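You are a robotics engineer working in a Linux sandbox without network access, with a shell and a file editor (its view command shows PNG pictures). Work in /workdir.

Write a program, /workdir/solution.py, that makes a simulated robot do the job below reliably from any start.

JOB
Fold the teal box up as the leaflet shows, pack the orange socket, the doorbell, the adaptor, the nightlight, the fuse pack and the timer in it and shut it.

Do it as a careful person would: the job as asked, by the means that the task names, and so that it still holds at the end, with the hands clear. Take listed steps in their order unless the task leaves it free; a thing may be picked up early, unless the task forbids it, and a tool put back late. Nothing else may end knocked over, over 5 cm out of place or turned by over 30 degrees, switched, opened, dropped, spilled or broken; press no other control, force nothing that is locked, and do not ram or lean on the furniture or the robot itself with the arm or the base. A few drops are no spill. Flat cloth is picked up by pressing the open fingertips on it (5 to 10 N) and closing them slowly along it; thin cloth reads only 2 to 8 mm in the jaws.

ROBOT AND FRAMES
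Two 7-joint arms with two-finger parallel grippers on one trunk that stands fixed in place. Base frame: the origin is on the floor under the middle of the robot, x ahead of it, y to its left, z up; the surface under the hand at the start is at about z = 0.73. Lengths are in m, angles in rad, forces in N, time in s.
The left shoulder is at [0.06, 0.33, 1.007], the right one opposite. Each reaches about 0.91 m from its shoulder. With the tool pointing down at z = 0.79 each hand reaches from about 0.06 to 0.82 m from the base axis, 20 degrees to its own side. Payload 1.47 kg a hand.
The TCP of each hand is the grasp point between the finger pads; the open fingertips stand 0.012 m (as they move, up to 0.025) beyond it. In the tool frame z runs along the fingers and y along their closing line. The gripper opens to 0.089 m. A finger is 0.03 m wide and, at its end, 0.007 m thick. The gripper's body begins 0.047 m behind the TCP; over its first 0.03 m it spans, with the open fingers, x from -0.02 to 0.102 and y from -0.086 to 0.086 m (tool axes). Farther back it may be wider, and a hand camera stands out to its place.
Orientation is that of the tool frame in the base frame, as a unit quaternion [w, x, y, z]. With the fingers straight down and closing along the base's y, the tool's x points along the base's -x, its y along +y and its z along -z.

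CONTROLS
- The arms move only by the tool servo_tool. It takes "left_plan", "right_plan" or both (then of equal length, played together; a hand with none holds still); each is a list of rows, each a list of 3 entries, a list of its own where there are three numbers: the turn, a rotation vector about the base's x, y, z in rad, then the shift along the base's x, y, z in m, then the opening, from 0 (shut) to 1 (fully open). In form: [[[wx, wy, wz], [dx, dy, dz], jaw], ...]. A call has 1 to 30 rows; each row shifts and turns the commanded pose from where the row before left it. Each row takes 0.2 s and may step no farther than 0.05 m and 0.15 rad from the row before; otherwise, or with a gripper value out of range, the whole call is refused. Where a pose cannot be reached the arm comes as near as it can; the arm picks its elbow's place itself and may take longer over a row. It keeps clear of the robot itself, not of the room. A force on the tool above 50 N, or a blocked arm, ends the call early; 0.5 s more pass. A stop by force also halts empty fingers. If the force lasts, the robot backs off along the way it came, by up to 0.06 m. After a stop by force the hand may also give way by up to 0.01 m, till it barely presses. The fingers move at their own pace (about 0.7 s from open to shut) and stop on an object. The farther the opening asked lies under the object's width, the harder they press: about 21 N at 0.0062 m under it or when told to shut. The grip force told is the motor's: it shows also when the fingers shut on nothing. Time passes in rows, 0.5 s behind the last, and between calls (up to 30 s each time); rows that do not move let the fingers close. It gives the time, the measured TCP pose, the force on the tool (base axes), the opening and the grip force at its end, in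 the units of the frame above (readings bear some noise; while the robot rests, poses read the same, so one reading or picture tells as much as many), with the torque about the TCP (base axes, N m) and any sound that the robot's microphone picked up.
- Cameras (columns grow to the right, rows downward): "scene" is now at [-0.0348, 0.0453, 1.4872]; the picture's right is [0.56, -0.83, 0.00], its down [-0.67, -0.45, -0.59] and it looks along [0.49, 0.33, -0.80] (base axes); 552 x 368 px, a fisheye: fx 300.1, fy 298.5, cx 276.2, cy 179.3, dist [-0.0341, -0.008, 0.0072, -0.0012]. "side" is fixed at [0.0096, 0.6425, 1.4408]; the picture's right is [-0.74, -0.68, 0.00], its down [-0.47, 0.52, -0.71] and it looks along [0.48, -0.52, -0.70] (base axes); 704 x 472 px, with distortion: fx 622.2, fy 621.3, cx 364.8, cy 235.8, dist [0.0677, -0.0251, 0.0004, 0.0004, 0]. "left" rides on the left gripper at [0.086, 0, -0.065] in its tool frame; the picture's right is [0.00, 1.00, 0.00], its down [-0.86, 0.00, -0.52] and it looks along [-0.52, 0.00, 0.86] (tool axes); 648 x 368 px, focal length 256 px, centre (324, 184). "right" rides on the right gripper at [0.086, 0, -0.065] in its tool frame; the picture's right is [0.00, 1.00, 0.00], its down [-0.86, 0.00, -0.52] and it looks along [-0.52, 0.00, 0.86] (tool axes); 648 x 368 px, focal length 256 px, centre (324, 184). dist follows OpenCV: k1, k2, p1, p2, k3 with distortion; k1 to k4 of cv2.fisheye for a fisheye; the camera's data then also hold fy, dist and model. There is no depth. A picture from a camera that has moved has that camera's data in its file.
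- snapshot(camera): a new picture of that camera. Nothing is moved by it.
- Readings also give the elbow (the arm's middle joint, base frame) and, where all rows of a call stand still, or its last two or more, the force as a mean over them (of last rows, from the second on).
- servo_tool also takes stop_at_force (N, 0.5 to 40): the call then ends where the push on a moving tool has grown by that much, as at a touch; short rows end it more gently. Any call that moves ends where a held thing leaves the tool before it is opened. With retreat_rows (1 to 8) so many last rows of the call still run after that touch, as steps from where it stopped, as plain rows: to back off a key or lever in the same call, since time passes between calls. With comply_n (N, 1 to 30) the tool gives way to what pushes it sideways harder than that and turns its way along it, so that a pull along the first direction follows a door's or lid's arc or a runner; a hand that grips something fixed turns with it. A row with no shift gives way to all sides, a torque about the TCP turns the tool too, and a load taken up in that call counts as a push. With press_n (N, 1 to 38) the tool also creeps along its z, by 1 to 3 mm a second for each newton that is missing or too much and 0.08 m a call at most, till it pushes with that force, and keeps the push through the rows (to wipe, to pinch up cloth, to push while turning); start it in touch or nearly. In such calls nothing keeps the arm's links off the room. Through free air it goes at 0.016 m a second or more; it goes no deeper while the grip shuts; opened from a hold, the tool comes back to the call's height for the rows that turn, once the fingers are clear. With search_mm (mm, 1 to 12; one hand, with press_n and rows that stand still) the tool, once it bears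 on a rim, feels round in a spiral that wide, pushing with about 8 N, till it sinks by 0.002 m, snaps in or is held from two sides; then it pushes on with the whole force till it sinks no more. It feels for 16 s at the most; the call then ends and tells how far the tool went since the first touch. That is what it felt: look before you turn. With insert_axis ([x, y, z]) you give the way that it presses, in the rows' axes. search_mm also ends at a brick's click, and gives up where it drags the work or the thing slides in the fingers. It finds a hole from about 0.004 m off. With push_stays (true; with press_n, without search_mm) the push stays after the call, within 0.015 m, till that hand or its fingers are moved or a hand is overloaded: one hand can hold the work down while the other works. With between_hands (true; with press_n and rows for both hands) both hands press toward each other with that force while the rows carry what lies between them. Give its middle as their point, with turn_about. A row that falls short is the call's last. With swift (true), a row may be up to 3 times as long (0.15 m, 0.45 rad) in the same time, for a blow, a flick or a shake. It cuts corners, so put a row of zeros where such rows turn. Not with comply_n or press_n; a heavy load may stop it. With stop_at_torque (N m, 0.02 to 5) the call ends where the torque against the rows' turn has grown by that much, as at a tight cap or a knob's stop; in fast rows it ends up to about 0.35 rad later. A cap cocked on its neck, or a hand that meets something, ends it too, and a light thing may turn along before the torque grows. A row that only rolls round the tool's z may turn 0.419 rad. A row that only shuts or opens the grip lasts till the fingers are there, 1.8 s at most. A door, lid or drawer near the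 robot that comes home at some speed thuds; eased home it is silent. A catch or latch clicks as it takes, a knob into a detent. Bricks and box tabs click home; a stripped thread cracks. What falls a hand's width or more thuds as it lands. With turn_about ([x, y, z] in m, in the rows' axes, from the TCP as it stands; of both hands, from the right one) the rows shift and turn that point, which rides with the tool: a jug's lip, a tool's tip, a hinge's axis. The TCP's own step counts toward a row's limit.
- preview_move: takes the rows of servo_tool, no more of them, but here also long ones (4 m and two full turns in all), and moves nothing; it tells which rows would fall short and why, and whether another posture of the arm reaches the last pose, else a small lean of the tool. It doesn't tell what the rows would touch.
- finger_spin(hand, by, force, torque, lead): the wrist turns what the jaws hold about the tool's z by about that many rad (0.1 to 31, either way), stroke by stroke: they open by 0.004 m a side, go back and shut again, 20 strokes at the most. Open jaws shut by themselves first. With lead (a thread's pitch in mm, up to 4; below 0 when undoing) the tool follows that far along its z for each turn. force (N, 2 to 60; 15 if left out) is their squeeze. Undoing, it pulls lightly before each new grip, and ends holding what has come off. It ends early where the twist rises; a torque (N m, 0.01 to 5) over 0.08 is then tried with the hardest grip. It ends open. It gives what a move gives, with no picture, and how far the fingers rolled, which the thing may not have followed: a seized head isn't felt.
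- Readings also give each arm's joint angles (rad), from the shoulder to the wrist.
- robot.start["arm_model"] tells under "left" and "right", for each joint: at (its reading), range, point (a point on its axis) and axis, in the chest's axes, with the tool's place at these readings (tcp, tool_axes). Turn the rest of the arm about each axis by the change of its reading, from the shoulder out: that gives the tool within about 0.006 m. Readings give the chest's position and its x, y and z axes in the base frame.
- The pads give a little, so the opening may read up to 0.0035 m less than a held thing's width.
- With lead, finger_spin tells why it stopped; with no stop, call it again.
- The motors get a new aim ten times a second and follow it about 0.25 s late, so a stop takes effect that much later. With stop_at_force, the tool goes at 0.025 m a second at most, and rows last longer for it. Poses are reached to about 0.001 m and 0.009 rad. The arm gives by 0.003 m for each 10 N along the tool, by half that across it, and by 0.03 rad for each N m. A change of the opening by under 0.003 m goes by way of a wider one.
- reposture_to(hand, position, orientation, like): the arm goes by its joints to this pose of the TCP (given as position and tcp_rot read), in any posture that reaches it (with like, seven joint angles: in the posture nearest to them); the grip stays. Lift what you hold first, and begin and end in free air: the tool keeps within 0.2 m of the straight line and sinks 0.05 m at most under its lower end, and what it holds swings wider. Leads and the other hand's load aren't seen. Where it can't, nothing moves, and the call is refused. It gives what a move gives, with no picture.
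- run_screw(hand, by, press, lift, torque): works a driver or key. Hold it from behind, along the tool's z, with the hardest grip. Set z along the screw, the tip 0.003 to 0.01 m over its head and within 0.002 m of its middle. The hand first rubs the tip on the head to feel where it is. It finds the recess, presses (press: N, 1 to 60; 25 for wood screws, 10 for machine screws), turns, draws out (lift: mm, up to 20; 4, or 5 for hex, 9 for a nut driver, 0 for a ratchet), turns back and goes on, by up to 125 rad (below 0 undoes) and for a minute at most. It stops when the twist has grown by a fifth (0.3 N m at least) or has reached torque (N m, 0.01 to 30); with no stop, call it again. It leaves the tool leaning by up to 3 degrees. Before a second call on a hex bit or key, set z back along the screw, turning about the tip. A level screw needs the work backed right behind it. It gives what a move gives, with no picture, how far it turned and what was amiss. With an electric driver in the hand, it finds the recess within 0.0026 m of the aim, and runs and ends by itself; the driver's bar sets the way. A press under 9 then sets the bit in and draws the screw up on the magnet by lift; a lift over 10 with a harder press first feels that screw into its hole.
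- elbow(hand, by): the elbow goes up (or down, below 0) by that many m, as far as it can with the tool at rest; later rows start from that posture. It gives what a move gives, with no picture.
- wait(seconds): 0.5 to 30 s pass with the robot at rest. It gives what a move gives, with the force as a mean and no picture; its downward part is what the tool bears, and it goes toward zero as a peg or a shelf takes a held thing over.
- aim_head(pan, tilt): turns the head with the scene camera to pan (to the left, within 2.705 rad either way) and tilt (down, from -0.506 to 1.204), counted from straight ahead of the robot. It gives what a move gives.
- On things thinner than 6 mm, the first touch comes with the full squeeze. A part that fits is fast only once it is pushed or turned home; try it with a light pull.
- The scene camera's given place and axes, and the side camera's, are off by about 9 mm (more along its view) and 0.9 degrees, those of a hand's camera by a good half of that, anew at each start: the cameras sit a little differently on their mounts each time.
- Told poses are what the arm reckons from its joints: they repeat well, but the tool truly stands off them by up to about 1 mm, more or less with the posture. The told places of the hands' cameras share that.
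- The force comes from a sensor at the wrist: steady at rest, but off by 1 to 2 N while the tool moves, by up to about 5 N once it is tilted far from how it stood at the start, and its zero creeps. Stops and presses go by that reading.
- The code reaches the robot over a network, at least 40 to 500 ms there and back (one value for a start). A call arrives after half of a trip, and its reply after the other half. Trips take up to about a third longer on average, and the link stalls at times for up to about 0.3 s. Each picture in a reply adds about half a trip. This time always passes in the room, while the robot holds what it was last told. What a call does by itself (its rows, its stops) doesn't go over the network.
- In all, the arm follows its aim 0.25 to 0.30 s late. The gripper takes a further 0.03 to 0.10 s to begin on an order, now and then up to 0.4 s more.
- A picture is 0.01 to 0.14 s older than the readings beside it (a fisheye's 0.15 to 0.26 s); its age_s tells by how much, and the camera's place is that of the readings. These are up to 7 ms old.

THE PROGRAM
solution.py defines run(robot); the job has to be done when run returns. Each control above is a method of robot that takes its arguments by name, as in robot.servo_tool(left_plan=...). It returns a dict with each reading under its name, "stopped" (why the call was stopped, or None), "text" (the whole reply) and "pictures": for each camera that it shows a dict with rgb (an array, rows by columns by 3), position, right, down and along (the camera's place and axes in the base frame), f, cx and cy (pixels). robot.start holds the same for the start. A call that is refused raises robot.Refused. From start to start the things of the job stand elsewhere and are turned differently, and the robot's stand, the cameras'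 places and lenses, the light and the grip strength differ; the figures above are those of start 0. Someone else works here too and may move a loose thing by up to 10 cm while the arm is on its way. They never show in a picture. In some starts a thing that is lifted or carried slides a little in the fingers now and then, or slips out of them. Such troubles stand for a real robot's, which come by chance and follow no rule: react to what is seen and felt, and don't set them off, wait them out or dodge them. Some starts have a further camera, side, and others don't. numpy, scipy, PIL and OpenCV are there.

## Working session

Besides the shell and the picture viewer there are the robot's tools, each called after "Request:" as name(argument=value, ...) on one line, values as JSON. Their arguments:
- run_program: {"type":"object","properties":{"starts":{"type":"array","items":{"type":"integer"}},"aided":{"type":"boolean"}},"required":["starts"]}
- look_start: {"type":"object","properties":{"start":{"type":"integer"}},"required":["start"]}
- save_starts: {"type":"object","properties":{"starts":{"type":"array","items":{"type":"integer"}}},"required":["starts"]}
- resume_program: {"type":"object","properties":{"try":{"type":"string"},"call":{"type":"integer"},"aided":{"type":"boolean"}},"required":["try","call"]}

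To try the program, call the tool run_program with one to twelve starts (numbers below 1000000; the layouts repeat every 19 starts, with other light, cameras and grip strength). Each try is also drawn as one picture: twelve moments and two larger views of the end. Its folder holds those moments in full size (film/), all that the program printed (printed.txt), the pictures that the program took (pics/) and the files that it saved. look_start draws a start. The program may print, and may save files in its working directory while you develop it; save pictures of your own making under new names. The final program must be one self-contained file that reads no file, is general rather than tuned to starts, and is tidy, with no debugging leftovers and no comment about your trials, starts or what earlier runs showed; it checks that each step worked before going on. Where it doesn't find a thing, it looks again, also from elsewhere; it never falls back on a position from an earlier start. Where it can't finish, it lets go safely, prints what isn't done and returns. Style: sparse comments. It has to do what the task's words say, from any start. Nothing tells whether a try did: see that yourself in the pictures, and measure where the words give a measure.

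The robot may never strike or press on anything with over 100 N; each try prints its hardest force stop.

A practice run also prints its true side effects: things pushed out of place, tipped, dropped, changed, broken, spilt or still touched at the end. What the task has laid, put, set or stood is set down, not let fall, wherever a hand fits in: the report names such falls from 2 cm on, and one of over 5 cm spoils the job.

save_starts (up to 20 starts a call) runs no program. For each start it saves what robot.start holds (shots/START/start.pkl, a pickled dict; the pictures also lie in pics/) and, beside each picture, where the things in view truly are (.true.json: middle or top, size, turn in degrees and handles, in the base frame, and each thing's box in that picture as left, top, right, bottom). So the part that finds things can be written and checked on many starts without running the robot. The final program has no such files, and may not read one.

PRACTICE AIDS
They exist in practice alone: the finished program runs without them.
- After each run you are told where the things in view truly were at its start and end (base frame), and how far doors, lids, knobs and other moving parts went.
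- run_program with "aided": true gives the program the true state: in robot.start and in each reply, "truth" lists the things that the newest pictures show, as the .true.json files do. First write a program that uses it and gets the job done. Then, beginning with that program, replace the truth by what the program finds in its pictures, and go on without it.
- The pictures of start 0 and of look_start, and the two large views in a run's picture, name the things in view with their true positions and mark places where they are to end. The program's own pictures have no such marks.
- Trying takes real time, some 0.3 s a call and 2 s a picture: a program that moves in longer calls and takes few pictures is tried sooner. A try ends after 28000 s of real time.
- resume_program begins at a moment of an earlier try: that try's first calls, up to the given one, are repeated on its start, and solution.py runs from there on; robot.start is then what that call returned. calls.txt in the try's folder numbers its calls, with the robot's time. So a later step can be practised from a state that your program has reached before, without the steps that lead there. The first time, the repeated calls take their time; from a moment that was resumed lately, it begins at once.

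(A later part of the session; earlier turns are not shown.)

```bash
cd /workdir && cat dev/items.py
```

```text
Grip = namedtuple('Grip', 'az lean tilt spare rise room', defaults=(0, 0))

# Where the middle of each body goes (u, v, yaw), how the jaws take it, and from how far it is pushed there.
SLOTS = {'nightlight': (41, -50, 0, 0, 27),
         'orange socket': (-36, -49.5, 0, 0, 27),
         'doorbell': (-5, 44.5, 0, 90, 0),
         'fuse pack': (-4, -0.5, 90, 0, 0),
         'adaptor': (-63, 4, 0, 0, 0),
         'timer': (59, 10, 180, 0, 0)}


def span_of(thing, grip):
    return thing.length if grip.az % 180 else thing.width


def hand_at(thing, frame, grip, spare=None):
    """The hand's pose on a thing: open by `spare` mm more than it needs, or else gripping."""
    span = span_of(thing, grip)
    low = 16 * sin(abs(grip.lean)) + (span / 2 + 15) * sin(abs(grip.tilt))
    axes = turn(z=grip.az) @ aim(0, grip.lean, grip.tilt)
    return frame.pose((0, 0, max(9, 4 + low) + grip.rise), axes, span + (spare or 0), grip=spare is None)


def obstacles(job, but):
    things = [frame.point(job.things[name].shell) for name, frame in job.places.items() if name != but]
    walls = [job.card.frames[name].point(panel.rim) for name, panel in PANELS.items()]
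    points = np.vstack([job.table.leaflet, *things, *walls])
    return points[points[:, 2] > TABLE + 0.008]


def best_grip(job, name, to_pack, missed=()):
    """The best grip on the thing where it lies, or None. To pack it, it has to lie flat and the hand to stand upright."""
    thing, frame, points = job.things[name], job.places[name], obstacles(job, name)
    tight = job.in_tray(frame.origin)
    least = 0 if tight else 2 if to_pack else -9
    spares = (12,) if to_pack and not tight and name not in job.fallen else (12, 6)
    if to_pack:
        grips = [Grip(SLOTS[name][3] + az, 0, 0, spare) for az in (0, 180) for spare in spares if thing.flat]
    elif thing.flat:
        grips = [Grip(az, lean, tilt, spare) for az in range(0, 360, 180 if thing.pins or thing.length > 70 else 90)
                 for lean in (0, -12, 12, -24, 24, -36) for tilt in (0, -10, 10) for spare in spares]
    else:
        grips = [Grip(az, lean, tilt, spare, rise) for az in range(0, 360, 180 if thing.length > 70 else 90)
                 for lean in (0, -15, 15) for tilt in (0, -10, 10) for spare in (18, 8) for rise in (0, 16)]
    ranked = []
    for grip in grips:
        pose = hand_at(thing, frame, grip, grip.spare)
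        room = clearance(pose, points)
        if room > least and within_reach('left', pose) and within_reach('left', drawn_back(pose, 120)):
            cost = abs(grip.lean) + 4 * abs(grip.tilt) + abs(angles_of('left', pose)[0] + 20) / 20 + 2 * grip.rise
            cost += (0 if thing.flat else span_of(thing, grip)) + 40 * max(0, 2 - room)
            cost += 60 * sum((grip.az - old.az) % 180 == 0 and grip.rise == old.rise for old in missed)
            ranked.append((cost - 2 * min(room, 12) - 1.5 * grip.spare, grip._replace(room=room)))
    return min(ranked)[1] if ranked else None


def close_in(job, name, grip, looks):
    """Brings the open hand over the thing, looking at it on the way. Tells whether it still lies as it did."""
    flat = job.things[name].flat
    for back in (120, 42)[:looks if flat else 1]:
        last = job.places[name]
        pose = drawn_back(hand_at(job.things[name], last, grip, grip.spare), back)
        way = job.way_to(pose if flat else pose._replace(gap=FULL_GAP), 150) if back > 42 else pose
        if not job.spot_from(name, way):
            job.look_again(name)
            return False
        thing, now = job.things[name], job.places[name]
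        if not thing.pins and cos(now.yaw - last.yaw) < 0:
            now = job.places[name] = now.sub((0, 0, 0), turn(z=180))
        if thing.flat != flat or np.linalg.norm(now.origin - last.origin) > 0.012 or cos(now.yaw - last.yaw) < cos(12):
            return False
    return clearance(hand_at(thing, now, grip, grip.spare), obstacles(job, name)) > min(grip.room - 3, 0)


def grasp(job, name, grip):
    """Lowers the hand and shuts it. A fallen thing is taken as it comes, and may prove not to lie flat."""
    thing, frame, fallen = job.things[name], job.places[name], name in job.fallen
    pose, span = hand_at(thing, frame, grip, grip.spare), span_of(thing, grip)
    job.move(left=[drawn_back(pose, back) for back in ((40, 25) if thing.flat else (100, 50))], step=15, rest=0)
    touched = job.move(left=pose, stop_at_force=5)
    if fallen or not touched:
        job.move(left=raised(job.at['left'], 4)._replace(gap=0.) if touched else hand_at(thing, frame, grip), rest=3)
        fits = not touched and span - 5.5 < job.gap('left') < span + 3.5
        if (fits or fallen) and job.grasps('left', 14, FULL_GAP):
            if not (fits and thing.flat):
                held = job.gap('left') + 3
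                job.things[name] = thing.toppled(*((held, thing.width) if grip.az % 180 else (thing.length, held)))
            return True
        job.jaws(left=pose.gap)
    job.move(left=drawn_back(pose, 45), step=15)
    return False


def take(job, name, to_pack):
    """Picks the thing up and gives the grip, or None if no such grip takes it from where it lies."""
    missed = []
    for attempt in range(6):
        grip = best_grip(job, name, to_pack, missed)
        if grip is None or attempt and grip.room < 0 and job.things[name].flat:
            return None
        if close_in(job, name, grip, 1 if attempt in (3, 5) else 2) or attempt > 2 and not job.things[name].flat:
            if grasp(job, name, grip):
                return grip
            missed.append(grip)


def carry(job, name, pose, height):
    """Takes the held thing there over the bare table, round the other things where it can."""
    way = job.way_to(pose, height)
    leg = len(way) - 1 if job.in_tray(way[0].p) else 1
    start, end = way[leg - 1], way[leg]
    grid, tall = PLAN[::4, ::4].reshape(-1, 3), obstacles(job, name)
    x, y, _ = grid.T
    inner = (x > max(0.3, job.table.edge + 0.05)) & (y < 0.47) & (y > min(start.p[1], end.p[1]) - 0.03)
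    turns = np.vstack([(start.p + end.p) / 2, grid[inner & job.on_table(grid)]])
    turns[:, 2] = turns[0, 2]
    tall, cost = KDTree(tall[tall[:, 2] > TABLE + 0.07, :2]), 0
    for point in (start.p, end.p):
        passed = np.linspace(point, turns, 16)
        risk = np.clip((job.things[name].length / 2 + 20 - job.room_around(name, passed)) / 25, 0, 1)
        risk += np.maximum(0.125 - tall.query(passed[..., :2])[0], 0) * 200
        cost += np.linalg.norm(turns - point, axis=1) * (1 + 6 * risk.mean(0))
    middle = Pose(turns[cost.argmin()], aim(*(angles_of('left', start) + angles_of('left', end)) / 2), 0.)
    if cost.argmin() and within_reach('left', middle) and not job.in_tray(end.p):
        way.insert(leg, middle)
    job.travel(left=way)


def set_down(job, name, grip, frame):
    """Lowers the held thing till it touches and lets go, unless it has met something well above its place."""
    thing = job.things[name]
    pose = hand_at(thing, frame, grip)
    job.move(left=raised(pose, 28), step=15, rest=0)
    job.move(left=raised(pose, -4), stop_at_force=4)
    if job.at['left'].p[2] > pose.p[2] + 0.013 and thing.flat:
        return False
    job.jaws(left=span_of(thing, grip) + 4)
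    job.move(left=drawn_back(job.at['left'], 28), step=15, rest=0)
    job.places[name] = frame
    return True


def in_the_way(job, points):
    """Whether any of the points lies where the blank is, or where it will slide and be folded."""
    corners = [job.box.point([(u, v, 0) for u in (-150, 150) for v in (-330, 205)]),
               folding_place(job.table).point([(u, v, 0) for u in (-330, 330) for v in (-400, 225)])]
    zone = cv2.convexHull(np.vstack(corners)[:, :2].astype(np.float32))
    return any(cv2.pointPolygonTest(zone, tuple(p[:2]), False) > 0 for p in points)


def free_spot(job, name, grip):
    """A place out of the way of the folding, with room around it for the fingers."""
    thing, points, start = job.things[name], obstacles(job, name), job.places[name].origin
    points = points[points[:, 1] > 0.1]
    room = cv2.distanceTransform(job.table.bare, cv2.DIST_L2, 3) * 0.005
    x, y = PLAN[..., 0], PLAN[..., 1]
    usable = (y > 0.27) & (y < 0.46) & (x > max(0.3, job.table.edge + 0.05)) & (x < 0.72) & (room > 0.02)
    upright = Grip(SLOTS[name][3] + grip.az // 180 * 180, 0, 0, 12)
    ranked = [(-99, None)]
    for point in PLAN[::3, ::3][usable[::3, ::3]]:
        for az in (0, -45, -90, 45) if thing.flat else (0,):
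            frame = Frame(point, turn(z=az - grip.az))
            poses, shell = [hand_at(thing, frame, g, 12) for g in (grip, upright)], frame.point(thing.shell[::3])
            if not (within_reach('left', poses[0]) and np.linalg.norm(wrist_of('left', poses[1])) > 0.25):
                continue
            if in_the_way(job, shell - (0, 0.012, 0)):
                continue
            apart = np.linalg.norm(shell[:, None] - points[::2], axis=2).min() * 1000
            worth = min(apart - 8, 30, *(clearance(pose, points) + 10 for pose in poses))
            ranked.append((worth - 40 * np.linalg.norm(point - start) - 300 * max(0, point[1] - 0.42), frame))
    worth, frame = likeliest(ranked)
    if worth < -5:
        raise Failed(f'there is no room to put the {name} aside')
    return frame


def put_aside(job, name, grip=None):
    """Sets the thing down on a free spot; a toppled one on the slant, so that it sinks onto a broad face."""
    grip = grip or take(job, name, False)
    if grip is None:
        return
    thing, height = job.things[name], (job.at['left'].p[2] - TABLE) * 1000
    grip = grip._replace(tilt=0) if thing.flat else Grip(grip.az, 0, -45, 12)
    for attempt in range(3):
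        goal = free_spot(job, name, grip)
        carry(job, name, raised(hand_at(thing, goal, grip), 35 if thing.flat else 55),
              height + (75 if job.in_tray(job.at['left'].p) else 38))
        if set_down(job, name, grip, goal):
            return job.look_again(name)
        job.table.bare[np.linalg.norm(PLAN - goal.origin, axis=2) < 0.04] = 0
    raise Failed(f'the {name} could not be put aside')


def shove(job, name):
    """Pushes a thing that the jaws can't get round out from between the others. Tells whether there was a way."""
    thing, frame, points = job.things[name], job.places[name], obstacles(job, name)
    ranked = [(-99, None)]
    for az, by, turned in product(range(0, 360, 90), (25, 40, 55), (90, -90)):
        along = frame.sub((0, 0, 0), turn(z=az))
        behind = along.local(frame.point(thing.shell))[:, 0].min() - 11
        way = [along.pose((behind + x, 0, 7), aim(turned)) for x in (-6, by, by - 5)]
        passed = [frame.carried(along, along.sub((x, 0, 0))) for x in (by / 4, by / 2, by)]
        x, y, _ = passed[-1].origin
        if (job.table.edge + 0.05 < x < max(0.68, frame.origin[0]) and y < 0.47 and clearance(way[0], points) > 0
                and all(within_reach('left', pose) for pose in way)):
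            room = max(clearance(hand_at(thing, passed[-1], Grip(a, 0, 0, 12), 12), points) for a in (0, 180))
            hit = min(0, *(job.room_around(name, place.point(thing.shell)).min() for place in passed))
            awkward = abs(angles_of('left', way[0])[0] + 20) / 90
            ranked.append((min(room, 8) + 2 * hit - by / 20 - awkward, (way, passed[-1])))
    merit, plan = likeliest(ranked)
    if merit < -20:
        return False
    way, job.places[name] = plan
    job.travel(left=job.way_to(raised(way[0], 50), 80))
    if not job.move(left=way[0], stop_at_force=4):
        job.move(left=way[1:], stop_at_force=8)
    job.look_again(name)
    return True


def make_room(job, name):
    """Puts the thing aside or, if it is hemmed in, a neighbour that is easier to grip."""
    grips = {other: (best_grip(job, other, False), apart) for other, apart in job.neighbours(name).items()}
    ease, other = max((min(grip.room, 2) - 10 * apart if grip else -99, other) for other, (grip, apart) in grips.items())
    if ease > -1 or job.in_tray(job.places[name].origin) or not shove(job, name):
        handle(job, put_aside, other)


def handle(job, action, name):
    try:
        action(job, name)
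    except Slipped:
        job.fallen.add(name)
        job.things[name] = THINGS[name]
        job.places[name] = Frame.on_table(*job.at['left'].p[:2], job.places[name].yaw)
        job.look_again(name)


def misplaced(job):
    """The things that lie in the way, or can't be packed from where they lie."""
    return [name for name, frame in job.places.items()
            if best_grip(job, name, True) is None or in_the_way(job, frame.point(job.things[name].shell))]


def clear_space(job):
    def ease(name):
        grip = best_grip(job, name, False)
        return min(grip.room, 2) if grip else -99, job.places[name].origin[1]
    for attempt in range(10):
        names = misplaced(job)
        if not names:
            return
        make_room(job, max(names, key=ease))


def space_cleared(job):
    return not misplaced(job)


def choose_slot(job, name, grip):
    """The thing's slot in the box's frame and its push: its own if free, else the best other, at need on top."""
    def room(frame):
        pose = hand_at(thing, frame, grip, 4)
        return min(thing.beside(frame, lying).min(), clearance(pose, around)) if within_reach('left', pose) else -99

    def room_on_top(frame):
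        feet = frame.point([(x * thing.length, y * thing.width, 0) for x in (-0.25, 0.25) for y in (-0.25, 0.25)])
        borne = np.any([job.things[other].beside(job.places[other], feet) < 0 for other in job.packed], 0).all()
        above = lying[lying[:, 2] > frame.origin[2] + 0.002]
        pose = hand_at(thing, frame, grip, 4)
        return min(thing.beside(frame, above).min(initial=9), clearance(pose, around)) if borne else -99
    thing, (u, v, yaw, _, push) = THINGS[name], SLOTS[name]
    if not job.packed:
        return (u, v, CARD), yaw, push
    around = obstacles(job, name)
    around = around[np.linalg.norm(around - job.box.origin, axis=1) < 0.25]
    lying = np.vstack([job.places[other].point(points) for other in job.packed
                       for points in (job.things[other].top, job.things[other].shell)])
    own = job.box.sub((u, v, CARD), turn(z=yaw))
    if min(room(own.sub((0, push, 0))), thing.beside(own, lying).min()) > -1.5:
        return (u, v, CARD), yaw, push
    ranked = [(-99, None)]
    for z, front, judge, cost in ((CARD, 60, room, 0), (UPPER_LAYER, 35, room_on_top, 4)):
        for turned in range(0, 360, 90):
            low, high = np.sort(thing.shell @ turn(z=turned).T, 0)[[0, -1]]
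            for x in np.arange(-81 - low[0], 81.5 - high[0], 3):
                for y in np.arange(-63 - low[1], front - high[1], 3):
                    space = judge(job.box.sub((x, y, z), turn(z=turned)))
                    if space > 1:
                        ranked.append((min(space, 4) - cost - np.hypot(x - u, y - v) / 20, ((x, y, z), turned, 0)))
    if len(ranked) == 1:
        raise Failed(f'there is no room in the box for the {name}')
    return likeliest(ranked)[1]


def push_home(job, name, slot, by):
    thing, axes = THINGS[name], job.at['left'].axes

    def finger(off, z):
        return slot.pose((thing.pins / 4, thing.width / 2 + 12 + off, z), slot.axes.T @ axes)
    job.move(left=[finger(by + 7, 37)] * 2 + [finger(by + 7, 9)], step=15)
    job.move(left=finger(0, 9), step=5)
    job.move(left=[finger(5, 11), finger(5, 35)], step=15, rest=0)


def pack(job, name):
    """Notes the thing as packed if it is then seen in its slot."""
    thing, grip = THINGS[name], take(job, name, True)
    if grip is None:
        return make_room(job, name) if best_grip(job, name, False) or not job.in_tray(job.places[name].origin) else None
    if not job.things[name].flat:
        return put_aside(job, name, grip)
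    place, yaw, push = choose_slot(job, name, grip)
    above = hand_at(thing, job.box.sub(place, turn(z=yaw)).sub((0, push, 68 - place[2])), grip)
    carry(job, name, above, 70 + (job.places[name].origin[2] - TABLE) * 1000)
    job.measure({})
    slot, box = job.box.sub(place, turn(z=yaw)), job.box
    if not set_down(job, name, grip, slot.sub((0, push, 0))):
        job.put_back('left')
        return job.look_again(name)
    if push:
        push_home(job, name, slot, push)
    views = job.views_from(left=job.lifted('left', 150)._replace(gap=FULL_GAP))
    job.measure({}, views=views + [job.view('right')])
    slot = job.places[name] = slot.carried(box, job.box)
    if not job.spot(name, views, close=True):
        job.fallen.add(name)
        job.look_again(name)
    if job.things[name].flat and thing.beside(slot, job.places[name].point(thing.shell)).max() < 6:
        job.places[name] = slot
        job.packed.append(name)


def pack_all(job):
    job.travel(right=job.box.pose((-270, 20, 200), aim(180), FULL_GAP))
    for name in SLOTS:
        for attempt in range(9):
            if name in job.packed:
                break
            handle(job, pack, name)
            if attempt > 4 and name not in job.packed and job.in_tray(job.places[name].origin):
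                job.packed.append(name)
        if name not in job.packed:
            raise Failed(f'the {name} could not be packed')
```

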